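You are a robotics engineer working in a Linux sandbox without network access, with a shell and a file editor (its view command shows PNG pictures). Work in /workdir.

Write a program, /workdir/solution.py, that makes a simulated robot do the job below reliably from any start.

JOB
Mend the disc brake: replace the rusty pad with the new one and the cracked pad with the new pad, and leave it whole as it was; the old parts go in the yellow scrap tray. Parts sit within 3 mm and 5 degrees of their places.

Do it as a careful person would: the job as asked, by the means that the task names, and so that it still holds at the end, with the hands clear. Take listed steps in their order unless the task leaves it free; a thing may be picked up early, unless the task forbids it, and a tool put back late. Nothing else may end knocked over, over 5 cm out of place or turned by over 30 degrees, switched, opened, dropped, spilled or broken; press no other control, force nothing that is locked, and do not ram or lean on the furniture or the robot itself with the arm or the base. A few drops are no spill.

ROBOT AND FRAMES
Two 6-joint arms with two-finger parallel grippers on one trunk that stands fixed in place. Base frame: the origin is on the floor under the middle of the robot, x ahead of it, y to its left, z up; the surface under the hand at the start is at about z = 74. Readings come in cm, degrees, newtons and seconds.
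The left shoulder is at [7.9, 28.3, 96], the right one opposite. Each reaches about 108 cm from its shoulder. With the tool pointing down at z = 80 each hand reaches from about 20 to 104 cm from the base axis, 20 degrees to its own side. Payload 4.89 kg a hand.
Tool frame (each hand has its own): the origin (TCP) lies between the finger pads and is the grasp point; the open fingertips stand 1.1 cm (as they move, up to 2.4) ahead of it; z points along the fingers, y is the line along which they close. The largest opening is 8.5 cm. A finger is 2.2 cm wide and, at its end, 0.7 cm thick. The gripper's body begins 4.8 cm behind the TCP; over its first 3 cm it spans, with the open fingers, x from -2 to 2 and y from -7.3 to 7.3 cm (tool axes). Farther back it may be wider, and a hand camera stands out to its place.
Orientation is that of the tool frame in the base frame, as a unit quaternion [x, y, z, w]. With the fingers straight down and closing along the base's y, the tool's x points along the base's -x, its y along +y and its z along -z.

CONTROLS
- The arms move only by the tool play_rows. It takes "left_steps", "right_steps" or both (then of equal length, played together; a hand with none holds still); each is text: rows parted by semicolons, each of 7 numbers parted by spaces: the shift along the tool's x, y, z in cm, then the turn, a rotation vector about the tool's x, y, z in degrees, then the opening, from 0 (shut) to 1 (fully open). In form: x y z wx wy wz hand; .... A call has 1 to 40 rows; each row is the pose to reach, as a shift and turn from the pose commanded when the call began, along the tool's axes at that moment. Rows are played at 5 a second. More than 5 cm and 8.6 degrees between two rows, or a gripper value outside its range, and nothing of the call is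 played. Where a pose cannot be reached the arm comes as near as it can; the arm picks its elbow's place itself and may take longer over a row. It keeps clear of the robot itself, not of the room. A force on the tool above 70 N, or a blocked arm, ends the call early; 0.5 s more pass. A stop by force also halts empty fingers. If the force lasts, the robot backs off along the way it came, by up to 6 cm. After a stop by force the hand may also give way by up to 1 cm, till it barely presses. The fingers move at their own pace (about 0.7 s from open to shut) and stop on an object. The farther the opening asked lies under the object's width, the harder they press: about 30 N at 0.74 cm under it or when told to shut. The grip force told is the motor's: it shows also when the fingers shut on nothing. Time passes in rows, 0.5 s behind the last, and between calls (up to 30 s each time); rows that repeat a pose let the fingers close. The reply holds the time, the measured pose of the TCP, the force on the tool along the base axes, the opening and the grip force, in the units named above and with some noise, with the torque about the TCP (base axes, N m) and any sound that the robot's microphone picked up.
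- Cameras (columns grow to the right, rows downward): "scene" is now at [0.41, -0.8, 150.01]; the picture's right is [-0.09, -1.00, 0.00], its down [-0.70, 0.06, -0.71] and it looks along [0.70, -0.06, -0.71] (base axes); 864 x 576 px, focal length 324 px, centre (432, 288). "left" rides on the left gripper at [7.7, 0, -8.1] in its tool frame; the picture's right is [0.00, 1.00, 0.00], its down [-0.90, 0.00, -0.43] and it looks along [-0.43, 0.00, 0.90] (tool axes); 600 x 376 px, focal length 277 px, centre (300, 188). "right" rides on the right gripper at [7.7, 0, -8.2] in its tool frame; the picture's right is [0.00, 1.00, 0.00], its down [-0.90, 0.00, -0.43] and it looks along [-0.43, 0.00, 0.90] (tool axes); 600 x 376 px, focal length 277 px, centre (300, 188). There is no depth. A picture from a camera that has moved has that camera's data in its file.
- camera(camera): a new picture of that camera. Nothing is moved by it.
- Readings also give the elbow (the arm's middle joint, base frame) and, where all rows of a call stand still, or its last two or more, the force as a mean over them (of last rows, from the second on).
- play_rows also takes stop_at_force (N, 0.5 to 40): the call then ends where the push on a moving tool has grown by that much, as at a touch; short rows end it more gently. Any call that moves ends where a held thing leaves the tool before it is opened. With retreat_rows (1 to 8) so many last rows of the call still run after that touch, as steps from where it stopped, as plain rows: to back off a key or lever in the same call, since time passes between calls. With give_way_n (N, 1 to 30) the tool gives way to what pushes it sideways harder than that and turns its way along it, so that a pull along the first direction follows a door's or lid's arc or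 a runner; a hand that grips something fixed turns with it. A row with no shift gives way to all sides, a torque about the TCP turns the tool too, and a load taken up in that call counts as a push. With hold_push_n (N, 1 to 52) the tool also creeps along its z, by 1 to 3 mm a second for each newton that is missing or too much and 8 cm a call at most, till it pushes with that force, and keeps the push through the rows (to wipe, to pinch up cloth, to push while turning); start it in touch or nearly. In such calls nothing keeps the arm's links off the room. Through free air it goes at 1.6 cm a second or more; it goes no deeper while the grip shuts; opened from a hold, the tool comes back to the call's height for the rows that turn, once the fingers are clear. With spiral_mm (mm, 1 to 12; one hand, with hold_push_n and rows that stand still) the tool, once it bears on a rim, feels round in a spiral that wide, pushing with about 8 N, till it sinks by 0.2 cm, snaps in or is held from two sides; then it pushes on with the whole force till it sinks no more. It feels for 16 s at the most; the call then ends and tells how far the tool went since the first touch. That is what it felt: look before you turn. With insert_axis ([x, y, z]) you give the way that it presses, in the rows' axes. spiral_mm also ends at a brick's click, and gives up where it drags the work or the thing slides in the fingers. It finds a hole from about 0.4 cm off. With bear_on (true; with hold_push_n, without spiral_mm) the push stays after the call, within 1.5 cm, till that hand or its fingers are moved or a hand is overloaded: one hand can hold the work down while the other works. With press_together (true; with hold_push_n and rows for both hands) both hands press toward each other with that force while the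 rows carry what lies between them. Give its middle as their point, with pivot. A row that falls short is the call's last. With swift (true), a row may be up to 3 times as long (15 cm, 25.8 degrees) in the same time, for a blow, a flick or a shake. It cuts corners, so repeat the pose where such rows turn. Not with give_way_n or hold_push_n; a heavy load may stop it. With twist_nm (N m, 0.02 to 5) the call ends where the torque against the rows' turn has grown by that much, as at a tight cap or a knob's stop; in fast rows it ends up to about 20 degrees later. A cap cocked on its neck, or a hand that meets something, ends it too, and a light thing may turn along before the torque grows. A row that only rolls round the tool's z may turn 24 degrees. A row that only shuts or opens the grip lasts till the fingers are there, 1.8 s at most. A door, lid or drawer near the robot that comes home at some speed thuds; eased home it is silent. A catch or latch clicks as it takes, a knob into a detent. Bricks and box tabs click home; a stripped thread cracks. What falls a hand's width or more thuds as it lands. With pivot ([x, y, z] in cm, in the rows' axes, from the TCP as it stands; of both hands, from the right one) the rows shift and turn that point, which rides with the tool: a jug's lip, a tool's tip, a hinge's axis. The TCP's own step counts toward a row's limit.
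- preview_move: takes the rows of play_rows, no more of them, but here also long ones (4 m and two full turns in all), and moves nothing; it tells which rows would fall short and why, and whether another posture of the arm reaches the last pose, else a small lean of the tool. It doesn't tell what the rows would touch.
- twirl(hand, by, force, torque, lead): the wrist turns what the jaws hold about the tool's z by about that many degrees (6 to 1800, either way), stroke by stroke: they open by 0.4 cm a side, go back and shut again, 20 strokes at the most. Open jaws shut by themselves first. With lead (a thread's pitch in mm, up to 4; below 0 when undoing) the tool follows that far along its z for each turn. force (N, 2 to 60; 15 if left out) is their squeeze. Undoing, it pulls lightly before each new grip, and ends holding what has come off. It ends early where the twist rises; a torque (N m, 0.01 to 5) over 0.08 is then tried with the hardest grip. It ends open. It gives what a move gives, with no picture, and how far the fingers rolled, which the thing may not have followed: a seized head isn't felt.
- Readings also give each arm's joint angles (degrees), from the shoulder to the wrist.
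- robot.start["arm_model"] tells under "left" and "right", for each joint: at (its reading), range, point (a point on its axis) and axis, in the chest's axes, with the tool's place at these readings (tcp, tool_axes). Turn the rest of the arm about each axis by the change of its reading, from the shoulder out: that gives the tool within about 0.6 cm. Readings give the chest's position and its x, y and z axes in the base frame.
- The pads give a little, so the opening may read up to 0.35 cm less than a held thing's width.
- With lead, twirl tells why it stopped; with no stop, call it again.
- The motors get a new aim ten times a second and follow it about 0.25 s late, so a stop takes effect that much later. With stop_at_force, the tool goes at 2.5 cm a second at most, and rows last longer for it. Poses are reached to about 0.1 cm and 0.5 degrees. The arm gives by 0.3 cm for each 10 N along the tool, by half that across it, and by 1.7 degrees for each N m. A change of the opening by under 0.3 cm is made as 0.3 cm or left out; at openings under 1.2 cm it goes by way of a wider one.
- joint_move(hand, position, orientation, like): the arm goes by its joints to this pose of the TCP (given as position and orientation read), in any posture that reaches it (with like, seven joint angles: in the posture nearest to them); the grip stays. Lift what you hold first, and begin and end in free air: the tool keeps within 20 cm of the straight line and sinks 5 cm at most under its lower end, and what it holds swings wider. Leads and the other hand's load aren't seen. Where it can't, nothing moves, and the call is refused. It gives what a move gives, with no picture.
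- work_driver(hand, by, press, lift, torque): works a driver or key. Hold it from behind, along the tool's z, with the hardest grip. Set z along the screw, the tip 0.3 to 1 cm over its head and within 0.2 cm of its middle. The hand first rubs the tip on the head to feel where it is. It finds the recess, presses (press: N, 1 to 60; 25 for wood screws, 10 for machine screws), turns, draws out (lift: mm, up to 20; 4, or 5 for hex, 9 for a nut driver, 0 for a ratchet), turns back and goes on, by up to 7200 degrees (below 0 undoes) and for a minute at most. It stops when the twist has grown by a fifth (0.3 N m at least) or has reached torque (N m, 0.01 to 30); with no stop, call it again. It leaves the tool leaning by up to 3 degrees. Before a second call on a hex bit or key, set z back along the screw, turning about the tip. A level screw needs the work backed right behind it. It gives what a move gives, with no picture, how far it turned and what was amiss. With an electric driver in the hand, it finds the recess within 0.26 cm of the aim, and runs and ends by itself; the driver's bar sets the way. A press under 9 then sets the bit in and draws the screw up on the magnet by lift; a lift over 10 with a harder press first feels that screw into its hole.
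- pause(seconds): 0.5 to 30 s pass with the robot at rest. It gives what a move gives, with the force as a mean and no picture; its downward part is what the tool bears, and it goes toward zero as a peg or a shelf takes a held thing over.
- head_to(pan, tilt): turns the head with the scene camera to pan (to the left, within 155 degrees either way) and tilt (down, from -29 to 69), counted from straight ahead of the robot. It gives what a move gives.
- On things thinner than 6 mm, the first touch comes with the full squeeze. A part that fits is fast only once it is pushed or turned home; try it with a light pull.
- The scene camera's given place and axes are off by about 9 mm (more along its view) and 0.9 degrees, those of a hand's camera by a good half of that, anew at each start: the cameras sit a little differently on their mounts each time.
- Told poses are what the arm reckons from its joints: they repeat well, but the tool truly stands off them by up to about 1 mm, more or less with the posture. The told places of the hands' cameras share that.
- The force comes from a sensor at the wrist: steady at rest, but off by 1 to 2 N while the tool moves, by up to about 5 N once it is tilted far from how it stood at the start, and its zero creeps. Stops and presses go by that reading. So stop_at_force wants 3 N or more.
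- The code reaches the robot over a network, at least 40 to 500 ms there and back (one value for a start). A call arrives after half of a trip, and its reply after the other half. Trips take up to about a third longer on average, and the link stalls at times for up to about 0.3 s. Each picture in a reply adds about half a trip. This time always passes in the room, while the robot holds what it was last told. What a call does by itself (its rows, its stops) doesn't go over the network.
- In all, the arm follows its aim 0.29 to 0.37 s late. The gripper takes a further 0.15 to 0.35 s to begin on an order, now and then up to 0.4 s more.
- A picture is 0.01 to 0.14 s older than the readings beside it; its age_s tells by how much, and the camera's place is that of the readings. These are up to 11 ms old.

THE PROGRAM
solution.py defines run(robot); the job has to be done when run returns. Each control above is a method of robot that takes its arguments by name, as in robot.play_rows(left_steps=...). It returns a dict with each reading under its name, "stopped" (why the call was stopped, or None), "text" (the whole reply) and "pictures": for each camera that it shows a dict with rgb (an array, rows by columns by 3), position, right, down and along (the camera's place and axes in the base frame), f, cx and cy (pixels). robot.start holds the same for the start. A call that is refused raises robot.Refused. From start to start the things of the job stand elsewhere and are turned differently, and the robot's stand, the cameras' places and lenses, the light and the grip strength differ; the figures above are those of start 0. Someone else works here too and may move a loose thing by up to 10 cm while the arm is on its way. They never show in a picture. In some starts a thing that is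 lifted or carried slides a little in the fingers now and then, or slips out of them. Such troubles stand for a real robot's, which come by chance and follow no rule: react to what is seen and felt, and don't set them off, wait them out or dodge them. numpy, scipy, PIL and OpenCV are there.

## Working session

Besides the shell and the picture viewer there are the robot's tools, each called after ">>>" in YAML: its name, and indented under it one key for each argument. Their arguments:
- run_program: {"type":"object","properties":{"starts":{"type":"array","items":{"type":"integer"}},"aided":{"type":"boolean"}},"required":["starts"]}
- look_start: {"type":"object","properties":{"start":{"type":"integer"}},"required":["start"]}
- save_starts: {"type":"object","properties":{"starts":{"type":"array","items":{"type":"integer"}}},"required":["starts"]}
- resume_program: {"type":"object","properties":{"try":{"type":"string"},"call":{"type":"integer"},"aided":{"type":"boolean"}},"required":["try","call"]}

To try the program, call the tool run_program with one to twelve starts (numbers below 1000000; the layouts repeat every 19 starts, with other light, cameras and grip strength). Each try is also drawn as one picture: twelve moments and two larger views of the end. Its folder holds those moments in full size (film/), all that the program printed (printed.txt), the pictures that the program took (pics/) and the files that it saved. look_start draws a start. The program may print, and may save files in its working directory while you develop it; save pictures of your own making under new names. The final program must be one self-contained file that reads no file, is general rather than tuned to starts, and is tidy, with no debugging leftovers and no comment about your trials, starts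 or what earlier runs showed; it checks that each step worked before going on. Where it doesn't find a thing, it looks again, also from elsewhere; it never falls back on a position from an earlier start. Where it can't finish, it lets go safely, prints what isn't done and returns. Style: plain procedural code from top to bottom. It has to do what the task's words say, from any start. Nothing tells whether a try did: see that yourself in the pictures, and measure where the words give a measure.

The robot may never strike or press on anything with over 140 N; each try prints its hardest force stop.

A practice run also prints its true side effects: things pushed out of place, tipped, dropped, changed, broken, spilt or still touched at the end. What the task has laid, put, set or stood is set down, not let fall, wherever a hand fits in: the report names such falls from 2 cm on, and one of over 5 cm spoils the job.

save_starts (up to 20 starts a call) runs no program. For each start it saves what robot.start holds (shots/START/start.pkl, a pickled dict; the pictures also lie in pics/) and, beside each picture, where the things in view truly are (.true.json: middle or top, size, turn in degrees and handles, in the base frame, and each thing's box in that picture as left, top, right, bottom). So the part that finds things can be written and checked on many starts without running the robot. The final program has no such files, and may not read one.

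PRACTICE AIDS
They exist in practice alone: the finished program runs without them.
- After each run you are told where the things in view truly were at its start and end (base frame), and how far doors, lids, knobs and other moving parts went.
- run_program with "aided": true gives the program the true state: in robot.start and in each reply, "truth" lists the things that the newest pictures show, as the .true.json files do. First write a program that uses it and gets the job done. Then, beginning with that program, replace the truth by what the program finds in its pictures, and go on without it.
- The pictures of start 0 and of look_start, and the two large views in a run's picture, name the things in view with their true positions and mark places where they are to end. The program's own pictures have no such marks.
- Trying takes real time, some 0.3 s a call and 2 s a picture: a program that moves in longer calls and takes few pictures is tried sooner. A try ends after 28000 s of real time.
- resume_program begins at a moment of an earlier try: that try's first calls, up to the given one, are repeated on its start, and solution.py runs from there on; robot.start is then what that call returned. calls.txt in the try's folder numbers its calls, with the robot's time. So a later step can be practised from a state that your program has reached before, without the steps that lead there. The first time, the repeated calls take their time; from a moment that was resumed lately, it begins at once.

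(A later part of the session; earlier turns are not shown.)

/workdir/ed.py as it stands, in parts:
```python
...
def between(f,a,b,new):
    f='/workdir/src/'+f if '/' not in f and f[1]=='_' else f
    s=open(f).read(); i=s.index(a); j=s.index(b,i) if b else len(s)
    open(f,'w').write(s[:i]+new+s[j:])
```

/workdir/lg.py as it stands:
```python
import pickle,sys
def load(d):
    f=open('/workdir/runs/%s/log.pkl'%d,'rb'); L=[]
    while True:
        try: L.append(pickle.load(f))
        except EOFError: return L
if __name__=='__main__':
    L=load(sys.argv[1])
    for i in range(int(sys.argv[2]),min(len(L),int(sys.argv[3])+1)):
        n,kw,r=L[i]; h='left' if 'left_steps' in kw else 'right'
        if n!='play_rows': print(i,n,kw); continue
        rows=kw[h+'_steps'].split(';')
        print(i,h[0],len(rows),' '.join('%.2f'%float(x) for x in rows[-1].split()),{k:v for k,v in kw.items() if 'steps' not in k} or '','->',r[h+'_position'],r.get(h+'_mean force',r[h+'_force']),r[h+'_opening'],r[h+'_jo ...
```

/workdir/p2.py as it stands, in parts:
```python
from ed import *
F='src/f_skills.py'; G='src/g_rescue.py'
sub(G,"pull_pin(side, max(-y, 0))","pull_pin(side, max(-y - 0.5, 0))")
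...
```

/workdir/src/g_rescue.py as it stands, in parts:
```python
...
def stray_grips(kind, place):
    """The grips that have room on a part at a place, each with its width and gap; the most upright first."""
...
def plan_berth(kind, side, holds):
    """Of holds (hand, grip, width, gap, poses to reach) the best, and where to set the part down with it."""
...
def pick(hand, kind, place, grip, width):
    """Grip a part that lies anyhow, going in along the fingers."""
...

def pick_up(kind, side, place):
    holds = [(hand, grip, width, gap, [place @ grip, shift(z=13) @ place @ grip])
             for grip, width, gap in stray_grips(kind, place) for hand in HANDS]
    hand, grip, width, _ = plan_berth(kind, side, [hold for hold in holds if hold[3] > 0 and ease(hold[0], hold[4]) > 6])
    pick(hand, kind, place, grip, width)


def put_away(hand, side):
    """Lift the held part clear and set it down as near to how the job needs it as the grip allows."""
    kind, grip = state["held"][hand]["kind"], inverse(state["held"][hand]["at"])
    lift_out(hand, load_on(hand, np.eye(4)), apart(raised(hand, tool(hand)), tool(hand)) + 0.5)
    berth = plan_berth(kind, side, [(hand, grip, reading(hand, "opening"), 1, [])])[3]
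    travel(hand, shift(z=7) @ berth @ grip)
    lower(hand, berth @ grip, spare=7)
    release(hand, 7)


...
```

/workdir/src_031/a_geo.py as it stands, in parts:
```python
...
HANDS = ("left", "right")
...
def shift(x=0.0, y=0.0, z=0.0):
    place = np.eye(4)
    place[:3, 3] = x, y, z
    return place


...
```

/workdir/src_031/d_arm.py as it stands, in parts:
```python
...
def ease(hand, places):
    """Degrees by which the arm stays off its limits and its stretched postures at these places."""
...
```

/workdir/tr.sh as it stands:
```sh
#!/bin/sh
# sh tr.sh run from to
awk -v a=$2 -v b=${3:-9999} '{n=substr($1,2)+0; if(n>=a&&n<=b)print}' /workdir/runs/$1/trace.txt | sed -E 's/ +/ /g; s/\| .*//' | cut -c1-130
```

>>> run_program:
  starts: [84,99,156,100,101,103,105,108,110,112]
  aided: true

```text
start 84: the program ran to its end; ended at 1492 s after 535 calls; force stops 0; side effects: none; picture: runs/031_start84/film.png
truly, at the start (base frame, cm): red brake caliper middle [83.5, -9.7, 78.6], turned 53.0 degrees; new pad middle [81.5, 15.4, 78.9], turned 90.0 degrees; new pad middle [81.5, 9.6, 78.9], turned -90.0 degrees; pad spring middle [83.5, -9.7, 83.4], turned -127.0 degrees; pad pin middle [81.4, -9.1, 82.4], turned -127.0 degrees; pad pin middle [84.6, -11.5, 82.4], turned -127.0 degrees; rusty pad middle [84.3, -8.6, 81.1], turned 53.0 degrees; cracked pad middle [82.7, -10.8, 81.1], turned -127.0 degrees; yellow scrap tray top [85.2, -35.4, 74.4], turned -99.0 degrees; dowel pin middle [69.0, -57.0, 75.9], turned -90.0 degrees; relief plunger middle [74.0, -57.0, 75.6], turned -90.0 degrees; yellow scrap tray middle [85.2, -35.4, 75.5], turned -99.0 degrees; dowel pin middle [69.0, -61.0, 75.9], turned -90.0 degrees; relief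 spring middle [74.0, -61.0, 75.8], turned -90.0 degrees; idler spindle middle [69.0, -65.5, 76.2], turned -90.0 degrees; drive gear middle [74.0, -65.5, 78.2], turned -90.0 degrees
truly, at the end (base frame, cm): red brake caliper middle [83.8, -9.6, 78.6], turned 54.0 degrees; new pad middle [84.6, -8.5, 81.1], turned 53.0 degrees; new pad middle [82.9, -10.7, 81.1], turned -127.0 degrees; pad spring middle [83.9, -9.6, 83.4], turned -127.0 degrees; pad pin middle [81.7, -9.0, 82.4], turned -35.0 degrees; pad pin middle [84.8, -11.5, 82.4], turned 141.0 degrees; rusty pad middle [81.3, -35.2, 75.1], turned 97.0 degrees; cracked pad middle [89.1, -35.8, 75.1], turned -88.0 degrees; yellow scrap tray top [85.2, -35.4, 74.4], turned -99.0 degrees; dowel pin middle [69.0, -57.0, 75.9], turned -90.0 degrees; dowel pin middle [69.0, -61.0, 75.9], turned -90.0 degrees; relief plunger middle [74.0, -57.0, 75.6], turned -90.0 degrees; idler spindle middle [69.0, -65.5, 76.2], turned -90.0 degrees; relief spring middle [74.0, -61.0, 75.8], turned -90.0 degrees; drive gear middle [74.0, -65.5, 78.2], turned -90.0 degrees
#50 SIMSLIDE 0.55
#141 SIMDROP spring [68.61 12.55 75.16]
take out the spring: the spring doesn't stand on the table as it should
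put back the spring: the spring slipped out of the fingers
#406 SIMDROP spring [68.59 12.72 74.  ]
the brake is mended
#535 end t=1492 real 1424

start 99: the program ran to its end; ended at 1469 s after 555 calls; force stops 0; side effects: none; picture: runs/031_start99/film.png
truly, at the start (base frame, cm): red brake caliper middle [82.6, 3.1, 78.6], turned 96.0 degrees; new pad middle [81.5, 25.4, 78.9], turned 90.0 degrees; new pad middle [81.5, 19.6, 78.9], turned -90.0 degrees; pad spring middle [82.6, 3.1, 83.4], turned -84.0 degrees; pad pin middle [80.6, 2.1, 82.4], turned -84.0 degrees; pad pin middle [84.6, 2.5, 82.4], turned -84.0 degrees; cracked pad middle [82.7, 1.7, 81.1], turned -84.0 degrees; yellow scrap tray top [70.6, -19.9, 74.4], turned -90.0 degrees; yellow scrap tray middle [70.6, -19.9, 75.5], turned -90.0 degrees; dowel pin middle [69.0, -47.0, 75.9], turned -90.0 degrees; relief plunger middle [74.0, -47.0, 75.6], turned -90.0 degrees
truly, at the end (base frame, cm): red brake caliper middle [82.7, 3.1, 78.6], turned 94.0 degrees; new pad middle [82.6, 4.5, 81.1], turned 96.0 degrees; new pad middle [82.9, 1.7, 81.1], turned -84.0 degrees; pad spring middle [82.6, 3.2, 83.4], turned -84.0 degrees; pad pin middle [80.8, 2.2, 82.4], turned -174.0 degrees; pad pin middle [84.8, 2.4, 82.4], turned 6.0 degrees; rusty pad middle [66.7, -19.9, 75.1], turned 118.0 degrees; cracked pad middle [70.6, -20.1, 75.5], turned 0.0 degrees; yellow scrap tray top [70.6, -19.9, 74.4], turned -90.0 degrees; dowel pin middle [69.0, -51.0, 75.9], turned -90.0 degrees; idler spindle middle [69.0, -55.5, 76.2], turned -90.0 degrees; drive gear middle [74.0, -55.5, 78.2], turned -90.0 degrees; relief spring middle [74.0, -51.0, 75.8], turned -90.0 degrees
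#80 SIMDROP pin [80.68 -8.88 88.36]
take out the first pin: the pin slipped out of the fingers
#105   inhand pad pin [ 0.07 -0.16 -0.45] 129.0 57
#107   inhand pad pin [ 0.07 -0.13 -0.43] 137.0 57
#110   inhand pad pin [-0.14 -0.11 -0.43] 1.0 87
#231   inhand new pad [ 0.05 -0.08 -0.4 ] 95.0 1
#264 SIMDROP old pad [79.23 -9.71 87.08]
put the second old pad in the tray: the old pad slipped out of the fingers
#332 SIMDROP new pad [82.7   1.99 82.54]
fit the second new pad: the new pad slipped out of the fingers
#428 SIMDROP spring [82.52  3.16 84.63]
put back the spring: the spring slipped out of the fingers
the brake is mended
#555 end t=1469 real 1293

start 156: the program ran to its end; ended at 1435 s after 541 calls; force stops 0; side effects: none; picture: runs/031_start156/film.png
truly, at the start (base frame, cm): red brake caliper middle [82.6, 3.1, 78.6], turned 96.0 degrees; new pad middle [81.5, 25.4, 78.9], turned 90.0 degrees; new pad middle [81.5, 19.6, 78.9], turned -90.0 degrees; pad spring middle [82.6, 3.1, 83.4], turned -84.0 degrees; pad pin middle [80.6, 2.1, 82.4], turned -84.0 degrees; pad pin middle [84.6, 2.5, 82.4], turned -84.0 degrees; rusty pad middle [82.4, 4.5, 81.1], turned 96.0 degrees; cracked pad middle [82.7, 1.7, 81.1], turned -84.0 degrees; yellow scrap tray top [70.6, -19.9, 74.4], turned -90.0 degrees; dowel pin middle [69.0, -47.0, 75.9], turned -90.0 degrees; relief plunger middle [74.0, -47.0, 75.6], turned -90.0 degrees; yellow scrap tray middle [70.6, -19.9, 75.5], turned -90.0 degrees; dowel pin middle [69.0, -51.0, 75.9], turned -90.0 degrees; relief spring middle [74.0, -51.0, 75.8], turned -90.0 degrees; drive gear middle [74.0, -55.5, 78.2], turned -90.0 degrees; idler spindle middle [69.0, -55.5, 76.2], turned -90.0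 degrees
truly, at the end (base frame, cm): red brake caliper middle [82.8, 3.1, 78.6], turned 97.0 degrees; new pad middle [82.7, 4.5, 81.1], turned 96.0 degrees; new pad middle [82.9, 1.7, 81.1], turned -84.0 degrees; pad spring middle [82.8, 3.2, 83.4], turned -84.0 degrees; pad pin middle [80.9, 2.2, 82.4], turned 9.0 degrees; pad pin middle [84.9, 2.6, 82.4], turned 7.0 degrees; rusty pad middle [67.1, -19.9, 75.1], turned -170.0 degrees; cracked pad middle [74.6, -20.2, 75.1], turned 102.0 degrees; yellow scrap tray top [70.6, -19.9, 74.4], turned -90.0 degrees; dowel pin middle [69.0, -51.0, 75.9], turned -90.0 degrees; idler spindle middle [69.0, -55.5, 76.2], turned -90.0 degrees; drive gear middle [74.0, -55.5, 78.2], turned -90.0 degrees
#99 SIMSLIDE 0.55
#147 SIMDROP spring [68.59 22.61 77.02]
take out the spring: the spring slipped out of the fingers
#172 SIMDROP old pad [82.55  4.83 84.3 ]
put the first old pad in the tray: the old pad slipped out of the fingers
#339 SIMDROP spring [72.17 17.47 87.67]
put back the spring: the spring slipped out of the fingers
the brake is mended
#541 end t=1435 real 1284

start 100: the program ran to its end; ended at 1769 s after 611 calls; force stops 0; side effects: none; picture: runs/031_start100/film.png
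truly, at the start (base frame, cm): red brake caliper middle [83.4, -0.9, 78.6], turned 112.0 degrees; new pad middle [81.5, 20.4, 78.9], turned 90.0 degrees; new pad middle [81.5, 14.6, 78.9], turned -90.0 degrees; pad spring middle [83.4, -0.9, 83.4], turned -68.0 degrees; pad pin middle [81.8, -2.4, 82.4], turned -68.0 degrees; pad pin middle [85.5, -0.9, 82.4], turned -68.0 degrees; rusty pad middle [82.9, 0.4, 81.1], turned 112.0 degrees; cracked pad middle [83.9, -2.2, 81.1], turned -68.0 degrees; yellow scrap tray top [73.0, -28.1, 74.4], turned -89.0 degrees; yellow scrap tray middle [73.0, -28.1, 75.5], turned -89.0 degrees; dowel pin middle [69.0, -52.0, 75.9], turned -90.0 degrees; relief plunger middle [74.0, -52.0, 75.6], turned -90.0 degrees; dowel pin middle [69.0, -56.0, 75.9], turned -90.0 degrees; relief spring middle [74.0, -56.0, 75.8], turned -90.0 degrees; drive gear middle [74.0, -60.5, 78.2], turned -90.0 degrees; idler spindle middle [69.0, -60.5, 76.2], turned -90.0 degrees
truly, at the end (base frame, cm): red brake caliper middle [83.6, -0.9, 78.6], turned 113.0 degrees; new pad middle [83.0, 0.3, 81.1], turned 112.0 degrees; new pad middle [84.1, -2.2, 81.1], turned -68.0 degrees; pad spring middle [83.5, -0.9, 83.4], turned 112.0 degrees; pad pin middle [82.0, -2.4, 82.4], turned 23.0 degrees; pad pin middle [85.7, -0.9, 82.4], turned 26.0 degrees; rusty pad middle [69.2, -28.4, 75.1], turned -90.0 degrees; cracked pad middle [76.8, -28.6, 75.1], turned 90.0 degrees; yellow scrap tray top [73.0, -28.1, 74.4], turned -89.0 degrees; dowel pin middle [69.0, -52.0, 75.9], turned -90.0 degrees; dowel pin middle [69.0, -56.0, 75.9], turned -90.0 degrees; idler spindle middle [69.0, -60.5, 76.2], turned -90.0 degrees; relief plunger middle [74.0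, -52.0, 75.6], turned -90.0 degrees; relief spring middle [74.0, -56.0, 75.8], turned -90.0 degrees; drive gear middle [74.0, -60.5, 78.2], turned -90.0 degrees; yellow scrap tray middle [73.0, -28.1, 75.5], turned -89.0 degrees
#147 SIMDROP spring [68.37 17.44 75.25]
take out the spring: the spring doesn't stand on the table as it should
#175 SIMDROP old pad [82.71  0.85 83.41]
put the first old pad in the tray: the old pad slipped out of the fingers
fit the first new pad: the new pad slipped out of the fingers
#346 SIMDROP new pad [83.87 -1.98 84.59]
fit the second new pad: the new pad slipped out of the fingers
#449 SIMDROP spring [80.87  1.78 89.39]
put back the spring: the spring slipped out of the fingers
the brake is mended
#611 end t=1769 real 1561

start 101: the program ran to its end; ended at 1603 s after 581 calls; force stops 0; side effects: none; picture: runs/031_start101/film.png
truly, at the start (base frame, cm): red brake caliper middle [84.4, 11.5, 78.6], turned 71.0 degrees; new pad middle [86.5, 30.4, 78.9], turned 90.0 degrees; new pad middle [86.5, 24.6, 78.9], turned -90.0 degrees; pad spring middle [84.4, 11.5, 83.4], turned -109.0 degrees; pad pin middle [82.3, 11.4, 82.4], turned -109.0 degrees; pad pin middle [86.0, 10.2, 82.4], turned -109.0 degrees; rusty pad middle [84.9, 12.8, 81.1], turned 71.0 degrees; cracked pad middle [84.0, 10.2, 81.1], turned -109.0 degrees; yellow scrap tray top [86.2, -21.8, 74.4], turned -94.0 degrees; yellow scrap tray middle [86.2, -21.8, 75.5], turned -94.0 degrees; dowel pin middle [74.0, -46.0, 75.9], turned -90.0 degrees
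truly, at the end (base frame, cm): red brake caliper middle [84.8, 11.7, 78.6], turned 73.0 degrees; new pad middle [85.2, 13.0, 81.1], turned 72.0 degrees; new pad middle [84.4, 10.4, 81.1], turned -109.0 degrees; pad spring middle [84.7, 11.7, 83.4], turned -110.0 degrees; pad pin middle [82.6, 11.6, 82.4], turned 159.0 degrees; pad pin middle [86.4, 10.3, 82.4], turned 162.0 degrees; rusty pad middle [82.3, -21.9, 75.1], turned 90.0 degrees; cracked pad middle [90.1, -21.8, 75.1], turned -91.0 degrees; yellow scrap tray top [86.2, -21.8, 74.4], turned -94.0 degrees; idler spindle middle [74.0, -50.5, 76.2], turned -90.0 degrees; drive gear middle [79.0, -50.5, 78.2], turned -90.0 degrees; relief plunger middle [79.0, -42.0, 75.6], turned -90.0 degrees
#200 SIMDROP new pad [85.68 20.14 87.2 ]
fit the first new pad: the new pad slipped out of the fingers
#404 SIMDROP spring [84.53 11.41 86.46]
put back the spring: the spring slipped out of the fingers
#437 SIMDROP pin [83.08  0.78 82.43]
put back the second pin: the pin slipped out of the fingers
#465   inhand pad pin [ 0.08 -0.26 -1.15] 79.0 43
#467   inhand pad pin [ 0.09 -0.18 -1.16] 93.0 43
#470   inhand pad pin [ 0.35 -0.21 -1.12] 169.0 74
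the brake is mended
#581 end t=1603 real 1488

start 103: the program ran to its end; ended at 1234 s after 458 calls; force stops 0; side effects: none; picture: runs/031_start103/film.png
truly, at the start (base frame, cm): red brake caliper middle [83.5, -9.6, 78.6], turned 53.0 degrees; new pad middle [81.5, 15.4, 78.9], turned 90.0 degrees; new pad middle [81.5, 9.6, 78.9], turned -90.0 degrees; pad spring middle [83.5, -9.6, 83.4], turned -127.0 degrees; pad pin middle [81.4, -9.0, 82.4], turned -127.0 degrees; pad pin middle [84.6, -11.5, 82.4], turned -127.0 degrees; rusty pad middle [84.3, -8.5, 81.1], turned 53.0 degrees; cracked pad middle [82.7, -10.7, 81.1], turned -127.0 degrees; yellow scrap tray top [85.2, -35.4, 74.4], turned -99.0 degrees; dowel pin middle [69.0, -57.0, 75.9], turned -90.0 degrees; dowel pin middle [69.0, -61.0, 75.9], turned -90.0 degrees
truly, at the end (base frame, cm): red brake caliper middle [83.8, -9.6, 78.6], turned 55.0 degrees; new pad middle [84.6, -8.6, 81.1], turned 53.0 degrees; new pad middle [83.0, -10.7, 81.1], turned -127.0 degrees; pad spring middle [83.8, -9.6, 83.4], turned -127.0 degrees; pad pin middle [81.7, -9.0, 82.4], turned -36.0 degrees; pad pin middle [84.9, -11.5, 82.4], turned -36.0 degrees; rusty pad middle [81.2, -35.4, 75.1], turned 59.0 degrees; cracked pad middle [88.9, -36.4, 75.1], turned -118.0 degrees; yellow scrap tray top [85.1, -35.5, 74.4], turned -99.0 degrees; dowel pin middle [69.0, -57.0, 75.9], turned -90.0 degrees; dowel pin middle [69.0, -61.0, 75.9], turned -90.0 degrees; relief plunger middle [74.0, -57.0, 75.6], turned -90.0 degrees; idler spindle middle [69.0, -65.5, 76.2], turned -90.0 degrees; relief spring middle [74.0, -61.0, 75.8], turned -90.0 degrees; drive gear middle [74.0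, -65.5, 78.2], turned -90.0 degrees
#232 SIMDROP old pad [ 87.3  -26.23  88.12]
put the second old pad in the tray: the old pad slipped out of the fingers
the brake is mended
#458 end t=1234 real 1244

start 105: the program ran to its end; ended at 1564 s after 584 calls; force stops 0; side effects: none; picture: runs/031_start105/film.png
truly, at the start (base frame, cm): red brake caliper middle [78.7, 11.4, 78.6], turned 84.0 degrees; new pad middle [81.5, 30.4, 78.9], turned 90.0 degrees; new pad middle [81.5, 24.6, 78.9], turned -90.0 degrees; pad spring middle [78.7, 11.4, 83.4], turned -96.0 degrees; pad pin middle [76.7, 10.8, 82.4], turned -96.0 degrees; rusty pad middle [78.9, 12.7, 81.1], turned 84.0 degrees; cracked pad middle [78.6, 10.0, 81.1], turned -96.0 degrees; yellow scrap tray top [84.2, -24.4, 74.4], turned -105.0 degrees; dowel pin middle [69.0, -42.0, 75.9], turned -90.0 degrees; yellow scrap tray middle [84.2, -24.4, 75.5], turned -105.0 degrees; relief plunger middle [74.0, -42.0, 75.6], turned -90.0 degrees; dowel pin middle [69.0, -46.0, 75.9], turned -90.0 degrees
truly, at the end (base frame, cm): red brake caliper middle [78.9, 11.4, 78.6], turned 84.0 degrees; new pad middle [79.1, 12.7, 81.1], turned 84.0 degrees; new pad middle [78.8, 10.0, 81.1], turned -97.0 degrees; pad spring middle [78.8, 11.4, 83.4], turned -97.0 degrees; pad pin middle [76.8, 10.8, 82.4], turned 171.0 degrees; pad pin middle [80.8, 10.4, 82.4], turned 173.0 degrees; rusty pad middle [88.1, -25.1, 75.1], turned -106.0 degrees; cracked pad middle [80.6, -23.1, 75.1], turned 74.0 degrees; yellow scrap tray top [84.2, -24.4, 74.4], turned -105.0 degrees; idler spindle middle [69.0, -50.5, 76.2], turned -90.0 degrees; dowel pin middle [69.0, -42.0, 75.9], turned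 -90.0 degrees; drive gear middle [74.0, -50.5, 78.2], turned -90.0 degrees
#50 SIMSLIDE 0.74
#193 SIMDROP new pad [78.98 13.15 87.23]
fit the first new pad: the new pad slipped out of the fingers
#331 SIMDROP new pad [78.56  9.53 87.24]
fit the second new pad: the new pad slipped out of the fingers
#468 SIMDROP spring [78.65 11.3  86.81]
put back the spring: the spring slipped out of the fingers
the brake is mended
#584 end t=1564 real 1379

start 108: the program ran to its end; ended at 1454 s after 548 calls; force stops 0; side effects: none; picture: runs/031_start108/film.png
truly, at the start (base frame, cm): red brake caliper middle [78.2, 10.9, 78.6], turned 90.0 degrees; new pad middle [81.5, 35.4, 78.9], turned 90.0 degrees; new pad middle [81.5, 29.6, 78.9], turned -90.0 degrees; pad spring middle [78.2, 10.9, 83.4], turned -90.0 degrees; pad pin middle [76.2, 10.1, 82.4], turned -90.0 degrees; pad pin middle [80.2, 10.1, 82.4], turned -90.0 degrees; rusty pad middle [78.2, 12.3, 81.1], turned 90.0 degrees; cracked pad middle [78.2, 9.5, 81.1], turned -90.0 degrees; yellow scrap tray top [79.0, -15.7, 74.4], turned -92.0 degrees; yellow scrap tray middle [79.0, -15.7, 75.5], turned -92.0 degrees; dowel pin middle [69.0, -37.0, 75.9], turned -90.0 degrees; relief plunger middle [74.0, -37.0, 75.6], turned -90.0 degrees; dowel pin middle [69.0, -41.0, 75.9], turned -90.0 degrees; relief spring middle [74.0, -41.0, 75.8], turned -90.0 degrees; idler spindle middle [69.0, -45.5, 76.2], turned -90.0 degrees; drive gear middle [74.0, -45.5, 78.2], turned -90.0 degrees
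truly, at the end (base frame, cm): red brake caliper middle [78.5, 10.9, 78.6], turned 90.0 degrees; new pad middle [78.5, 12.4, 81.1], turned 90.0 degrees; new pad middle [78.4, 9.6, 81.1], turned -90.0 degrees; pad spring middle [78.3, 11.0, 83.4], turned -90.0 degrees; pad pin middle [76.5, 10.2, 82.4], turned 0.0 degrees; pad pin middle [80.5, 10.2, 82.4], turned 179.0 degrees; rusty pad middle [75.1, -15.5, 75.1], turned -83.0 degrees; cracked pad middle [82.8, -15.5, 75.1], turned 100.0 degrees; yellow scrap tray top [79.0, -15.7, 74.4], turned -92.0 degrees; idler spindle middle [69.0, -45.5, 76.2], turned -90.0 degrees; dowel pin middle [69.0, -41.0, 75.9], turned -90.0 degrees; dowel pin middle [69.0, -37.0, 75.9], turned -90.0 degrees; drive gear middle [74.0, -45.5, 78.2], turned -90.0 degrees; relief plunger middle [74.0, -37.0, 75.6], turned -90.0 degrees
#150 SIMDROP spring [68.41 32.35 74.96]
take out the spring: the spring doesn't stand on the table as it should
#330 SIMDROP spring [78.13 10.94 86.84]
put back the spring: the spring slipped out of the fingers
#424 SIMDROP pin [76.44  0.43 82.49]
put back the first pin: the pin slipped out of the fingers
the brake is mended
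#548 end t=1454 real 1366

start 110: the program ran to its end; ended at 1162 s after 462 calls; force stops 0; side effects: none; picture: runs/031_start110/film.png
truly, at the start (base frame, cm): red brake caliper middle [87.5, 10.9, 78.6], turned 94.0 degrees; new pad middle [86.5, 30.4, 78.9], turned 90.0 degrees; new pad middle [86.5, 24.6, 78.9], turned -90.0 degrees; pad spring middle [87.5, 10.9, 83.4], turned -86.0 degrees; pad pin middle [85.6, 10.0, 82.4], turned -86.0 degrees; pad pin middle [89.6, 10.2, 82.4], turned -86.0 degrees; rusty pad middle [87.4, 12.3, 81.1], turned 94.0 degrees; cracked pad middle [87.6, 9.5, 81.1], turned -86.0 degrees; yellow scrap tray top [84.2, -21.2, 74.4], turned -84.0 degrees; dowel pin middle [74.0, -42.0, 75.9], turned -90.0 degrees; yellow scrap tray middle [84.2, -21.2, 75.5], turned -84.0 degrees; relief plunger middle [79.0, -42.0, 75.6], turned -90.0 degrees; dowel pin middle [74.0, -46.0, 75.9], turned -90.0 degrees; relief spring middle [79.0, -46.0, 75.8], turned -90.0 degrees; idler spindle middle [74.0, -50.5, 76.2], turned -90.0 degrees; drive gear middle [79.0, -50.5, 78.2], turned -90.0 degrees
truly, at the end (base frame, cm): red brake caliper middle [87.8, 11.0, 78.6], turned 94.0 degrees; new pad middle [87.8, 12.4, 81.1], turned 94.0 degrees; new pad middle [87.9, 9.6, 81.1], turned -86.0 degrees; pad spring middle [88.0, 11.2, 83.4], turned 94.0 degrees; pad pin middle [85.9, 10.1, 82.4], turned 5.0 degrees; pad pin middle [89.9, 10.4, 82.4], turned 43.0 degrees; rusty pad middle [80.8, -22.1, 75.1], turned -81.0 degrees; cracked pad middle [88.4, -22.5, 75.1], turned -81.0 degrees; yellow scrap tray top [84.2, -21.2, 74.4], turned -84.0 degrees; idler spindle middle [74.0, -50.5, 76.2], turned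 -90.0 degrees; drive gear middle [79.0, -50.5, 78.2], turned -90.0 degrees
#146 SIMDROP spring [73.81 27.3  76.96]
take out the spring: the spring slipped out of the fingers
#254   inhand cracked pad [-0.   -0.38 -1.52] -84.0 24
#287   inhand new pad [-0.01  0.11 -0.49] -86.0 4
the brake is mended
#462 end t=1162 real 1143

start 112: the program ran to its end; ended at 1417 s after 488 calls; force stops 0; side effects: none; picture: runs/031_start112/film.png
truly, at the start (base frame, cm): red brake caliper middle [86.2, 4.3, 78.6], turned 92.0 degrees; new pad middle [81.5, 25.4, 78.9], turned 90.0 degrees; new pad middle [81.5, 19.6, 78.9], turned -90.0 degrees; pad spring middle [86.2, 4.3, 83.4], turned -88.0 degrees; pad pin middle [84.2, 3.4, 82.4], turned -88.0 degrees; pad pin middle [88.2, 3.6, 82.4], turned -88.0 degrees; rusty pad middle [86.1, 5.7, 81.1], turned 92.0 degrees; cracked pad middle [86.2, 2.9, 81.1], turned -88.0 degrees; yellow scrap tray top [85.9, -29.1, 74.4], turned -51.0 degrees; dowel pin middle [69.0, -47.0, 75.9], turned -90.0 degrees; yellow scrap tray middle [85.9, -29.1, 75.5], turned -51.0 degrees; relief plunger middle [74.0, -47.0, 75.6], turned -90.0 degrees; dowel pin middle [69.0, -51.0, 75.9], turned -90.0 degrees
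truly, at the end (base frame, cm): red brake caliper middle [86.3, 4.3, 78.6], turned -99.0 degrees; new pad middle [86.2, 5.7, 81.1], turned 92.0 degrees; new pad middle [86.3, 3.0, 81.1], turned -88.0 degrees; pad spring middle [68.4, 22.6, 75.6], turned -90.0 degrees; pad pin middle [69.0, -9.2, 75.9], turned -180.0 degrees; pad pin middle [73.0, -9.2, 75.9], turned -180.0 degrees; rusty pad middle [83.2, -31.9, 75.1], turned 178.0 degrees; cracked pad middle [83.7, -29.9, 76.5], turned 120.0 degrees; yellow scrap tray top [85.9, -29.1, 74.4], turned -51.0 degrees; dowel pin middle [69.0, -47.0, 75.9], turned -90.0 degrees; dowel pin middle [69.0, -51.0, 75.9], turned -90.0 degrees; idler spindle middle [69.0, -55.5, 76.2], turned -90.0 degrees; drive gear middle [74.0, -55.5, 78.2], turned -90.0 degrees; relief plunger middle [74.0, -47.0, 75.6], turned -90.0 degrees; relief spring middle [74.0, -51.0, 75.8], turned -90.0 degrees
#50 SIMSLIDE 0.69
#232 SIMDROP old pad [87.7  -5.28 86.99]
put the second old pad in the tray: the old pad slipped out of the fingers
#337 SIMDROP spring [74.54 16.2  88.02]
put back the spring: the spring slipped out of the fingers
while fetching the spring: the left arm fell short of a pose
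while fetching the spring: the left arm fell short of a pose
while fetching the spring: the left arm fell short of a pose
while fetching the spring: the left arm fell short of a pose
while fetching the spring: the left arm fell short of a pose
while fetching the spring: the left arm fell short of a pose
while fetching the spring: the left arm fell short of a pose
not done: put back the spring; put back the second pin; put back the first pin
#488 end t=1417 real 1194
```

```bash
cd /workdir; sh tr.sh 031_start112 335 380 | cut -c1-190; ls runs/031_start110; cat t22.py | head -30
```

```text
#335 move l [-17.42 18.8 0.96] o1.39 F[-0.3 -1.2 -1.5] T [ 0.17 -0.05 0. ] 
#337 SIMDROP spring [74.54 16.2 88.02]
#339 == recover spring 0 0 t=934
#339 == fetch spring 0 True t=934
#339 == find_part spring t=934
#342 changed_spots [[75.0, 16.0], [68.0, 20.0], [74.0, 24.0], [61.0, 21.0]]
#350 hunt spring n3 r7 1.22 [74.24 22.28 75.6 ] sl180 nov1 err 14.34 true pad spring tilt 0
#350 == pick_up spring 0 t=963
#350 plan_berth left w3.0 slant28 at [67.2 22.63 76.66] sl132
#355 move l [-11.04 18.11 2.61] o4.36 F[-0.4 -0.1 -0.1] T [ 0.04 -0.05 0.04] 
#356 close_on True left w3.0 slant20 o3.00 off [-0.03 -0.06 0.01]
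#356 == put_away left 0 t=996
#359 move l [-11.44 18.17 16.68] o3.00 F[-0.7 -0. -0.9] T [ 0.01 -0.04 0.02] 
#359 plan_berth left w3.0 slant28 at [67.2 22.63 76.66] sl132
#365 move l [-18.43 18.86 2.74] o3.00 F[ 0.3 -1.1 -0.9] T [ 0.15 -0.07 0.06] STOP
#365 lower 0.08
#367 fetch None
#367 == fetch spring 0 False t=1039
#367 == find_part spring t=1039
#371 changed_spots [[67.0, 23.0], [74.0, 21.0]]
#379 hunt spring n3 r7 1.12 [68.18 22.78 75.59] sl132 nov1 err 0.28 true pad spring tilt 132
#379 == pick_up spring 0 t=1068
#379 plan_berth left w3.0 slant45 at [67.48 22.62 75.61] sl35
calls.txt
film
film.png
log.pkl
pics
printed.txt
solution.py
trace.txt
import lg,sys
L=lg.load(sys.argv[1])
for i in range(int(sys.argv[2]),int(sys.argv[3])):
    n,kw,r=L[i]
    if n=='camera' and r.get('truth'):
        t=r['truth']; t=t.get('things',t) if isinstance(t,dict) else t
        print(i,kw,[(x['centre'],x['yaw'],x['tilt']) for x in t if 'pin' in x['name'] and 'centre' in x and x['name'].startswith('pad')])
```

View /workdir/runs/031_start112/film.png

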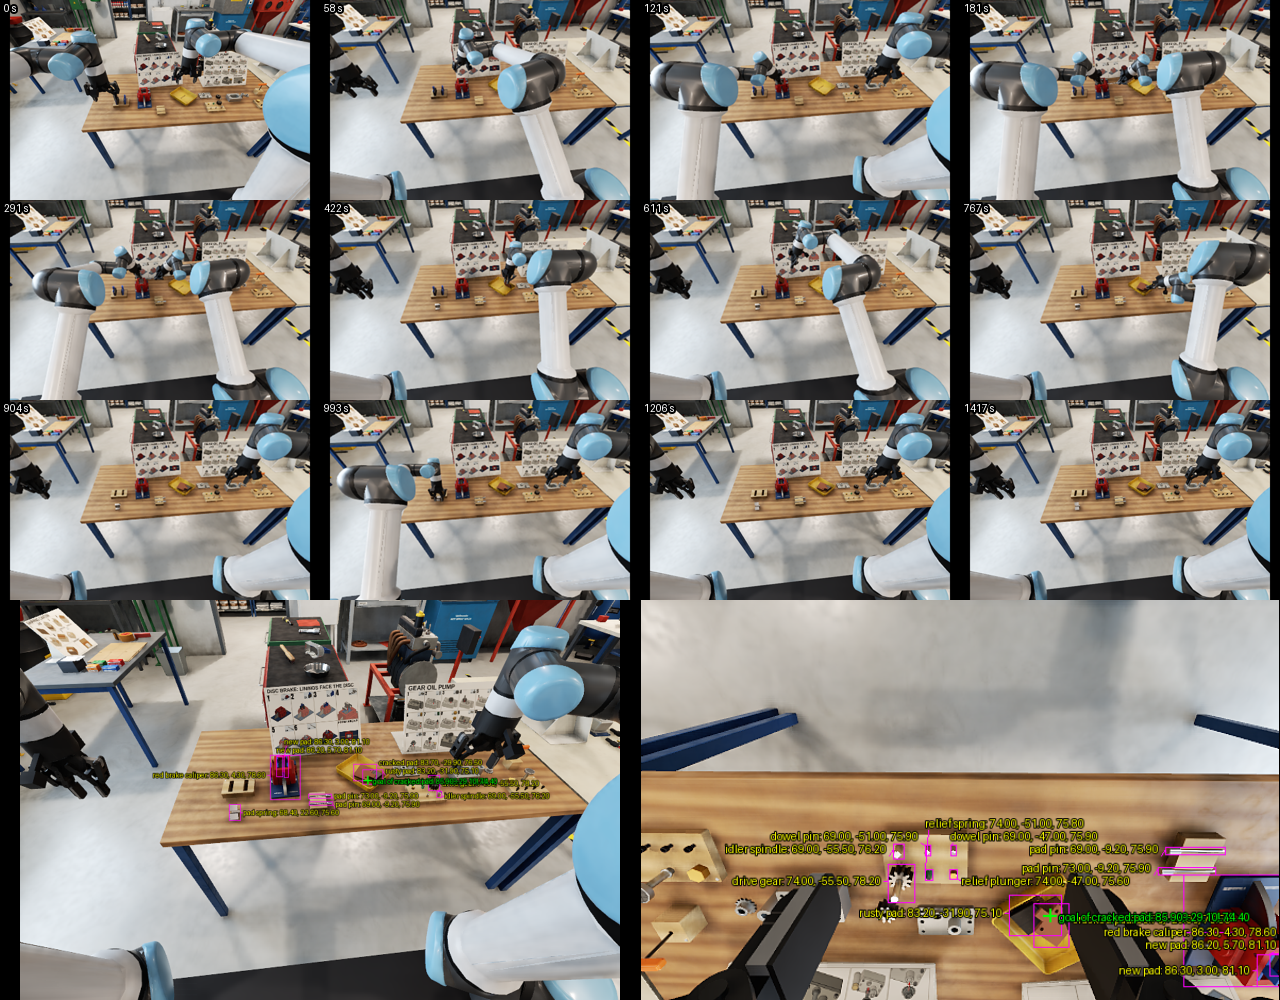

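```bash
cd /workdir; sh tr.sh 031_start112 379 490 | cut -c1-170 | head -50; python lg.py 031_start112 383 408 | cut -c1-330
```

```text
#379 hunt spring n3 r7 1.12 [68.18 22.78 75.59] sl132 nov1 err 0.28 true pad spring tilt 132
#379 == pick_up spring 0 t=1068
#379 plan_berth left w3.0 slant45 at [67.48 22.62 75.61] sl35
#384 TROUBLE in pick_up the left arm fell short of a pose
#384 == fetch spring 0 True t=1092
#384 == find_part spring t=1092
#388 changed_spots [[67.0, 23.0], [75.0, 24.0]]
#396 hunt spring n3 r7 1.12 [68.26 22.74 75.59] sl132 nov1 err 0.20 true pad spring tilt 132
#396 == pick_up spring 0 t=1121
#396 plan_berth left w3.0 slant45 at [67.48 22.62 75.61] sl35
#401 TROUBLE in pick_up the left arm fell short of a pose
#401 == fetch spring 0 False t=1145
#401 == find_part spring t=1145
#405 changed_spots [[67.0, 23.0], [75.0, 24.0]]
#413 hunt spring n3 r7 1.12 [68.2 22.75 75.59] sl132 nov1 err 0.25 true pad spring tilt 132
#413 == pick_up spring 0 t=1175
#413 plan_berth left w3.0 slant45 at [67.48 22.62 75.61] sl35
#418 TROUBLE in pick_up the left arm fell short of a pose
#418 == fetch spring 0 True t=1199
#418 == find_part spring t=1199
#422 changed_spots [[67.0, 23.0], [75.0, 24.0]]
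#430 hunt spring n3 r7 1.13 [68.22 22.76 75.59] sl132 nov1 err 0.24 true pad spring tilt 132
#430 == pick_up spring 0 t=1228
#430 plan_berth left w3.0 slant45 at [67.48 22.62 75.61] sl35
#435 TROUBLE in pick_up the left arm fell short of a pose
#435 == fetch spring 0 False t=1252
#435 == find_part spring t=1252
#439 changed_spots [[67.0, 23.0], [75.0, 23.0]]
#447 hunt spring n3 r7 1.10 [68.23 22.74 75.59] sl132 nov1 err 0.21 true pad spring tilt 132
#447 == pick_up spring 0 t=1282
#447 plan_berth left w3.0 slant45 at [67.48 22.62 75.61] sl35
#452 TROUBLE in pick_up the left arm fell short of a pose
#452 == fetch spring 0 True t=1306
#452 == find_part spring t=1306
#456 changed_spots [[67.0, 23.0], [75.0, 23.0]]
#464 hunt spring n3 r7 1.08 [68.19 22.69 75.59] sl132 nov1 err 0.23 true pad spring tilt 132
#464 == pick_up spring 0 t=1335
#464 plan_berth left w3.0 slant45 at [67.48 22.62 75.61] sl35
#469 TROUBLE in pick_up the left arm fell short of a pose
#469 == fetch spring 0 False t=1359
#469 == find_part spring t=1359
#473 changed_spots [[67.0, 23.0], [75.0, 23.0]]
#481 hunt spring n3 r7 1.11 [68.2 22.77 75.59] sl132 nov1 err 0.26 true pad spring tilt 132
#481 == pick_up spring 0 t=1388
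#481 plan_berth left w3.0 slant45 at [67.48 22.62 75.61] sl35
#486 TROUBLE in pick_up the left arm fell short of a pose
#486 == withdraw t=1412
#488 end t=1417 real 1194
383 l 6 -4.23 0.30 2.72 -0.72 4.20 -7.00 0.51  -> [74.0, 23.12, 87.89] [-1.5, 0.5, -0.9] 4.36   
384 l 5 -3.71 0.21 2.25 -0.82 3.74 -6.27 0.51  -> [73.87, 23.15, 86.74] [-1.4, 0.6, -1.1] 4.36   
385 l 2 2.09 -0.18 -1.82 -0.00 -0.00 0.00 0.51  -> [73.75, 23.13, 88.12] [-1.5, 0.5, -1.8] 4.36   
386 l 18 31.27 21.03 4.80 -2.95 -48.65 -2.83 0.51  -> [50.01, 46.1, 106.93] [-0.26, -0.68, -1.07] 4.36   
387 head_to {'pan': -5, 'tilt': 45}
388 camera {'camera': 'scene'}
389 l 6 0.00 0.00 0.00 0.00 0.00 0.00 1.00  -> [50.01, 46.1, 106.92] [-0.07, -0.69, -1.04] 8.48   
390 l 16 -18.40 -23.73 12.90 -0.38 -0.17 17.54 1.00  -> [68.39, 22.33, 94.04] [-0.73, -0.72, -0.59] 8.48   
391 camera {'camera': 'left'}
392 l 20 1.90 -2.50 1.99 -9.83 -12.51 -74.60 1.00  -> [65.86, 20.53, 92.05] [-0.29, -0.68, -1.09] 8.48   
393 camera {'camera': 'left'}
394 l 20 -2.27 0.65 0.62 12.47 9.47 73.99 1.00  -> [66.52, 22.85, 92.05] [-0.49, -0.84, -1.12] 8.48   
395 l 20 0.02 2.44 0.01 12.36 -9.61 73.99 1.00  -> [67.29, 25.25, 92.0] [-0.48, -1.33, -1.37] 8.48   
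396 camera {'camera': 'left'}
397 l 6 0.00 0.00 0.00 0.00 0.00 0.00 0.51  -> [67.29, 25.25, 92.01] [-0.46, -1.39, -1.38] 4.39   
398 l 28 -1.35 7.67 3.19 30.76 51.13 -92.31 0.51  -> [73.97, 22.98, 89.5] [-2.0, 0.1, -1.0] 4.39   
399 l 6 -4.88 0.63 3.33 -0.86 4.79 -8.74 0.51  -> [74.0, 22.97, 88.66] [-1.5, 0.1, -1.2] 4.39   
400 l 6 -4.29 0.39 2.75 -0.69 4.33 -7.00 0.51  -> [73.97, 22.99, 87.85] [-1.6, 0.4, -1.4] 4.39   
401 l 5 -3.73 0.25 2.16 -0.74 3.98 -6.38 0.51  -> [73.95, 22.99, 87.31] [-1.7, 0.5, -1.2] 4.39   
402 l 1 1.69 -0.19 -1.51 -0.00 -0.00 0.00 0.51  -> [73.78, 23.03, 88.47] [-1.4, 0.8, -1.6] 4.39   
403 l 18 31.60 20.35 4.87 -3.42 -48.17 -4.25 0.51  -> [49.98, 45.9, 106.96] [-0.3, -0.87, -1.42] 4.39   
404 head_to {'pan': -5, 'tilt': 45}
405 camera {'camera': 'scene'}
406 l 6 0.00 0.00 0.00 0.00 0.00 0.00 1.00  -> [49.98, 45.9, 106.96] [-0.2, -0.93, -1.43] 8.48   
407 l 16 -18.45 -23.62 12.74 0.21 -0.15 17.42 1.00  -> [68.45, 22.35, 94.19] [-0.49, -0.82, -1.12] 8.48   
408 camera {'camera': 'left'}
```

```bash
cd /workdir; cat lg.py | head -30; python - <<'EOF'
import lg
L=lg.load('031_start112')
for i in (381,382,384,488):
    r=L[i][2]; print(i,r['text'][:900]); print()
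print(L[0][2]['arm_model']['left'])
EOF
```

```text
import pickle,sys
def load(d):
    f=open('/workdir/runs/%s/log.pkl'%d,'rb'); L=[]
    while True:
        try: L.append(pickle.load(f))
        except EOFError: return L
if __name__=='__main__':
    L=load(sys.argv[1])
    for i in range(int(sys.argv[2]),min(len(L),int(sys.argv[3])+1)):
        n,kw,r=L[i]; h='left' if 'left_steps' in kw else 'right'
        if n!='play_rows': print(i,n,kw); continue
        rows=kw[h+'_steps'].split(';')
        print(i,h[0],len(rows),' '.join('%.2f'%float(x) for x in rows[-1].split()),{k:v for k,v in kw.items() if 'steps' not in k} or '','->',r[h+'_position'],r.get(h+'_mean force',r[h+'_force']),r[h+'_opening'],r[h+'_joint angles'] if len(sys.argv)>4 else '',r['stopped'] or '',[l for l in r['text'].split('\n') if not l.startswith(('left','right','chest','head','clock','stopped'))] or '')
381 clock: 1088.5
left_position: [73.95, 23.12, 89.5]
left_orientation: [0.056, 0.914, -0.04, -0.399]
left_force: [-1.4, 0.0, -0.8]
left_torque: [0.0, -0.02, 0.1]
left_opening: 4.36
left_finger_force: 0.0
left_joint angles: [3.2, 76.7, 0.0, 2.4, 31.8, 86.0, -5.6]
left_elbow: [47.29, 39.01, 105.8]
left hand out of reach, approached as far as the arm can: row 24 (row 24: joint 3 at its end (1 is at the shoulder); short by 0.4 cm and 3.0 degrees)
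right_position: [49.98, -46.08, 106.97]
right_orientation: [-0.002, 1.0, -0.003, 0.002]
right_force: [0.5, 1.7, 0.0]
right_torque: [-0.26, 0.06, -0.02]
right_opening: 8.48
right_finger_force: 0.1
right_joint angles: [-22.9, -9.0, 0.0, 109.1, 100.5, 90.2, -23.1]
right_elbow: [0.21, -38.8, 138.01]
left joints allow a turn about the tool's z of: [170.0, -180.0]
chest position: [-0.01, -0.01, 96.02]
chest axes: [[1.0, 0.0, 0.0001], [0.0, 1.0, 0.0], [-0.000

382 clock: 1089.6
left_position: [73.96, 23.14, 88.59]
left_orientation: [0.044, 0.913, -0.036, -0.404]
left_force: [-1.6, 0.4, -1.2]
left_torque: [-0.05, 0.01, 0.14]
left_opening: 4.36
left_finger_force: 0.0
left_joint angles: [3.2, 77.0, 0.0, 3.2, 32.5, 86.0, -4.2]
left_elbow: [47.3, 39.01, 105.61]
left hand out of reach, approached as far as the arm can: row 1 (row 1: joint 3 at its end (1 is at the shoulder); short by 0.7 cm and 1.0 degrees)
right_position: [50.0, -46.08, 106.96]
right_orientation: [-0.002, 1.0, -0.003, 0.002]
right_force: [0.2, 1.3, -0.2]
right_torque: [-0.2, 0.02, -0.01]
right_opening: 8.48
right_finger_force: 0.0
right_joint angles: [-22.9, -9.0, 0.0, 109.1, 100.5, 90.2, -23.1]
right_elbow: [0.21, -38.8, 138.01]
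left joints allow a turn about the tool's z of: [170.0, -180.0]
chest position: [-0.0, -0.01, 96.02]
chest axes: [[1.0, 0.0, -0.0001], [0.0, 1.0, 0.0], [0.000

384 clock: 1091.6
left_position: [73.87, 23.15, 86.74]
left_orientation: [0.024, 0.909, -0.025, -0.414]
left_force: [-1.4, 0.6, -1.1]
left_torque: [-0.1, 0.02, 0.16]
left_opening: 4.36
left_finger_force: 0.0
left_joint angles: [3.2, 78.9, 0.0, 2.3, 32.3, 86.1, -1.6]
left_elbow: [47.6, 39.0, 104.22]
left hand out of reach, approached as far as the arm can: row 1 (row 1: joint 3 at its end (1 is at the shoulder); short by 1.1 cm and 2.0 degrees)
right_position: [50.0, -46.08, 106.95]
right_orientation: [-0.002, 1.0, -0.003, 0.002]
right_force: [0.5, 0.8, -0.1]
right_torque: [-0.12, 0.07, -0.02]
right_opening: 8.48
right_finger_force: 0.0
right_joint angles: [-22.9, -9.0, 0.0, 109.1, 100.5, 90.2, -23.1]
right_elbow: [0.21, -38.8, 138.01]
left joints allow a turn about the tool's z of: [170.0, -170.0]
chest position: [-0.0, -0.01, 96.02]
chest axes: [[1.0, 0.0, -0.0001], [0.0, 1.0, 0.0], [0.0001

488 clock: 1417.1
left_position: [50.03, 45.98, 107.01]
left_orientation: [0.0, 1.0, -0.002, -0.001]
left_force: [-1.0, -1.7, -1.6]
left_mean force: [-0.83, -1.35, -1.47]
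left_torque: [0.26, -0.15, 0.03]
left_opening: 4.39
left_finger_force: 0.0
left_joint angles: [-22.9, -8.7, 0.0, 108.7, 99.8, 89.9, -22.9]
left_elbow: [0.3, 38.81, 137.99]
right_position: [50.0, -46.08, 106.96]
right_orientation: [-0.002, 1.0, -0.003, 0.002]
right_force: [-0.9, 1.0, -0.2]
right_mean force: [-0.78, 0.98, -0.34]
right_torque: [-0.13, -0.13, -0.02]
right_opening: 8.48
right_finger_force: 0.1
right_joint angles: [-22.9, -8.9, 0.0, 109.1, 100.5, 90.2, -23.1]
right_elbow: [0.21, -38.8, 138.01]
left joints allow a turn about the tool's z of: [150.0, -190.0]
chest position: [-0.01, -0.01, 96.02]
chest axes: [[1.0, 0.0, 0.0], [0.0, 1.0, 0.0], [0.0, 0.0, 1.0]]
head pan, tilt: [-5.1, 45.0]

{'at': [9.37, 0.64, 0.0, 101.03, 101.71, 90.0, 9.34], 'range': [[-170.0, 170.0], [-95.0, 112.0], [0.0, 0.0], [2.0, 164.0], [-66.0, 273.0], [-170.0, 170.0], [-175.0, 175.0]], 'point': [[6.0, 42.0, 0.0], [3.75, 28.38, 0.0], [3.75, 28.38, 0.0], [6.36, 41.23, 42.5], [44.23, 34.98, 34.57], [42.16, 22.45, 34.57], [52.03, 20.82, 24.57]], 'axis': [[0.0, 0.0, -1.0], [0.1629, 0.9866, 0.0], [0.0, 0.0, 0.0], [0.1629, 0.9866, 0.0], [-0.1629, -0.9866, 0.0], [0.9866, -0.1629, 0.0006], [-0.0005, 0.0001, 1.0]], 'slides': [False, False, False, False, False, False, False], 'tcp': [52.04, 20.82, 10.37], 'tool_axes': [[-1.0, 0.0007, -0.0005], [0.0007, 1.0, -0.0001], [0.0005, -0.0001, -1.0]]}
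```

```bash
cd /workdir; cat t21.py; cat dev.py | head -60; cat > p3.py <<'EOF'
from ed import *
G='src/g_rescue.py'
between(G,'def pick_up(','def put_away(','''def pick_up(kind, side, place):
    """Grip a stray part in a way that lets it be set down well."""
    holds = []
    for (grip, width, gap), hand in itertools.product(stray_grips(kind, place), HANDS):
        poses = [shift(z=up) @ place @ grip @ shift(z=-back) for up, back in ((0, 0), (3, 7), (13, 0))]
        if gap > 0 and ease(hand, poses) > 14:
            holds.append((hand, grip, width, gap, poses))
    hand, grip, width, _ = plan_berth(kind, side, holds)
    pick(hand, kind, place, grip, width)


''')
EOF
python p3.py
```

```text
# from each resting pose on the first free spot, is there a way to 'ready' in every layout?
from dev import *
import dev,sys
got={}
def fake(hand,kind,place,grip,width): got.update(hand=hand,grip=grip,width=width,place=place); raise Trouble('ok')
dev.pick=fake
for s in map(int,sys.argv[1].split(',')):
    o=str(s)
    for kind,(x,y) in (('spring',(0,180)),('spring',(0,132)),('spring',(90,0)),('new pad',(90,0)),('new pad',(-90,0)),('old pad',(90,0))):
      for yaw in (0,90):
        setup(s); state['bench']=state['places']['rack']; m=PARTS[kind]['model']
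        if kind!='spring': state['places']['spring']=free_spots()[0]
        t=turn('y',y)@turn('x',x)@shift(*-centre(m)); p=free_spots()[0]@turn('z',yaw)@shift(z=-apply(t,corners(m))[:,2].min())@t
        for n in range(4):
            if ready(kind,1 if kind!='spring' else 0,p): break
            try: pick_up(kind,p)
            except Trouble as e:
                if str(e)!='ok': n=9; break
            p=plan_berth(kind,[(got['hand'],got['grip'],got['width'],1,[])])[3]
            if kind=='spring' and slant(p)>120: p=on_table(*flat(p))
        o+=' %s%d:%d'%(kind[0],x+y,n)
    print(o,flush=True)
import pickle, glob, time, json, types
from PIL import Image
from tools import tile
import lay
for f in sorted(glob.glob('/workdir/src/*.py')): exec(compile(open(f).read(),f,'exec'))
np.set_printoptions(suppress=True,linewidth=200,precision=2)
def reset():
    state['mount']={n:np.zeros(6) for n in ('left','right','scene')}
reset()
def lv(f,cam=None):
    r=pickle.load(open(f,'rb')); cam=cam or list(r['pictures'])[0]
    o=r.get('readings',r).get(cam+'_opening',8.5)
    v=make_view(cam,r['pictures'][cam],o); v['raw']=r['pictures'][cam]['rgb']; v['truth']=r.get('truth'); return v
def draw(v,model,place,s=2,span=1.5,crop=None):
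    im=cv2.resize(v['raw'],None,fx=s,fy=s,interpolation=cv2.INTER_CUBIC)
    P,O,C=outline(model,apply(inverse(place),camera_place(v)[:3,3]),.3)
    pp=project(v,apply(place,P))
    for q in pp: cv2.circle(im,(int((q[0]*s-.5)*16),int((q[1]*s-.5)*16)),10,(255,0,255),-1,cv2.LINE_AA,4)
    f=borders(v,model,place,span)
    for q in f[1]: cv2.circle(im,(int((q[0]*s-.5)*16),int((q[1]*s-.5)*16)),12,(0,255,0),-1,cv2.LINE_AA,4)
    if crop:
        c=((pp.min(0)+pp.max(0))/2*s).astype(int); c=np.clip(c,crop,np.array(im.shape[1::-1])-crop); im=im[c[1]-crop:c[1]+crop,c[0]-crop:c[0]+crop]
    return im
def setup(s):
    L=lay.layout(s); begin(types.SimpleNamespace(start=L['start'])); rk=L['rack']
    state['places'].update(caliper=on_table(*L['cal']),rack=on_table(*rk,0),block=on_table(rk[0]-10.5,rk[1]-31,0),tray=on_table(*L['tray']))
    return L
import lg
def views(d):
    L=lg.load(d); out={}; last=L[0][2]
    for i,(n,kw,r) in enumerate(L):
        if n=='camera':
            c=kw['camera']; v=make_view(c,r['pictures'][c],last.get(c+'_opening',0)); v['raw']=r['pictures'][c]['rgb']; v['truth']=r.get('truth'); v['reply']=last; out[i]=v
        elif 'left_position' in r: last=r
    return out
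import re
def mounts(d):
    m=[np.array(x.split('[')[2].split(']')[0].split(),float) for x in open('/workdir/runs/%s/trace.txt'%d) if re.match(r'#\d+ +calibrate ',x)]
    state['mount']['left'],state['mount']['right']=m[0],m[-1]
```

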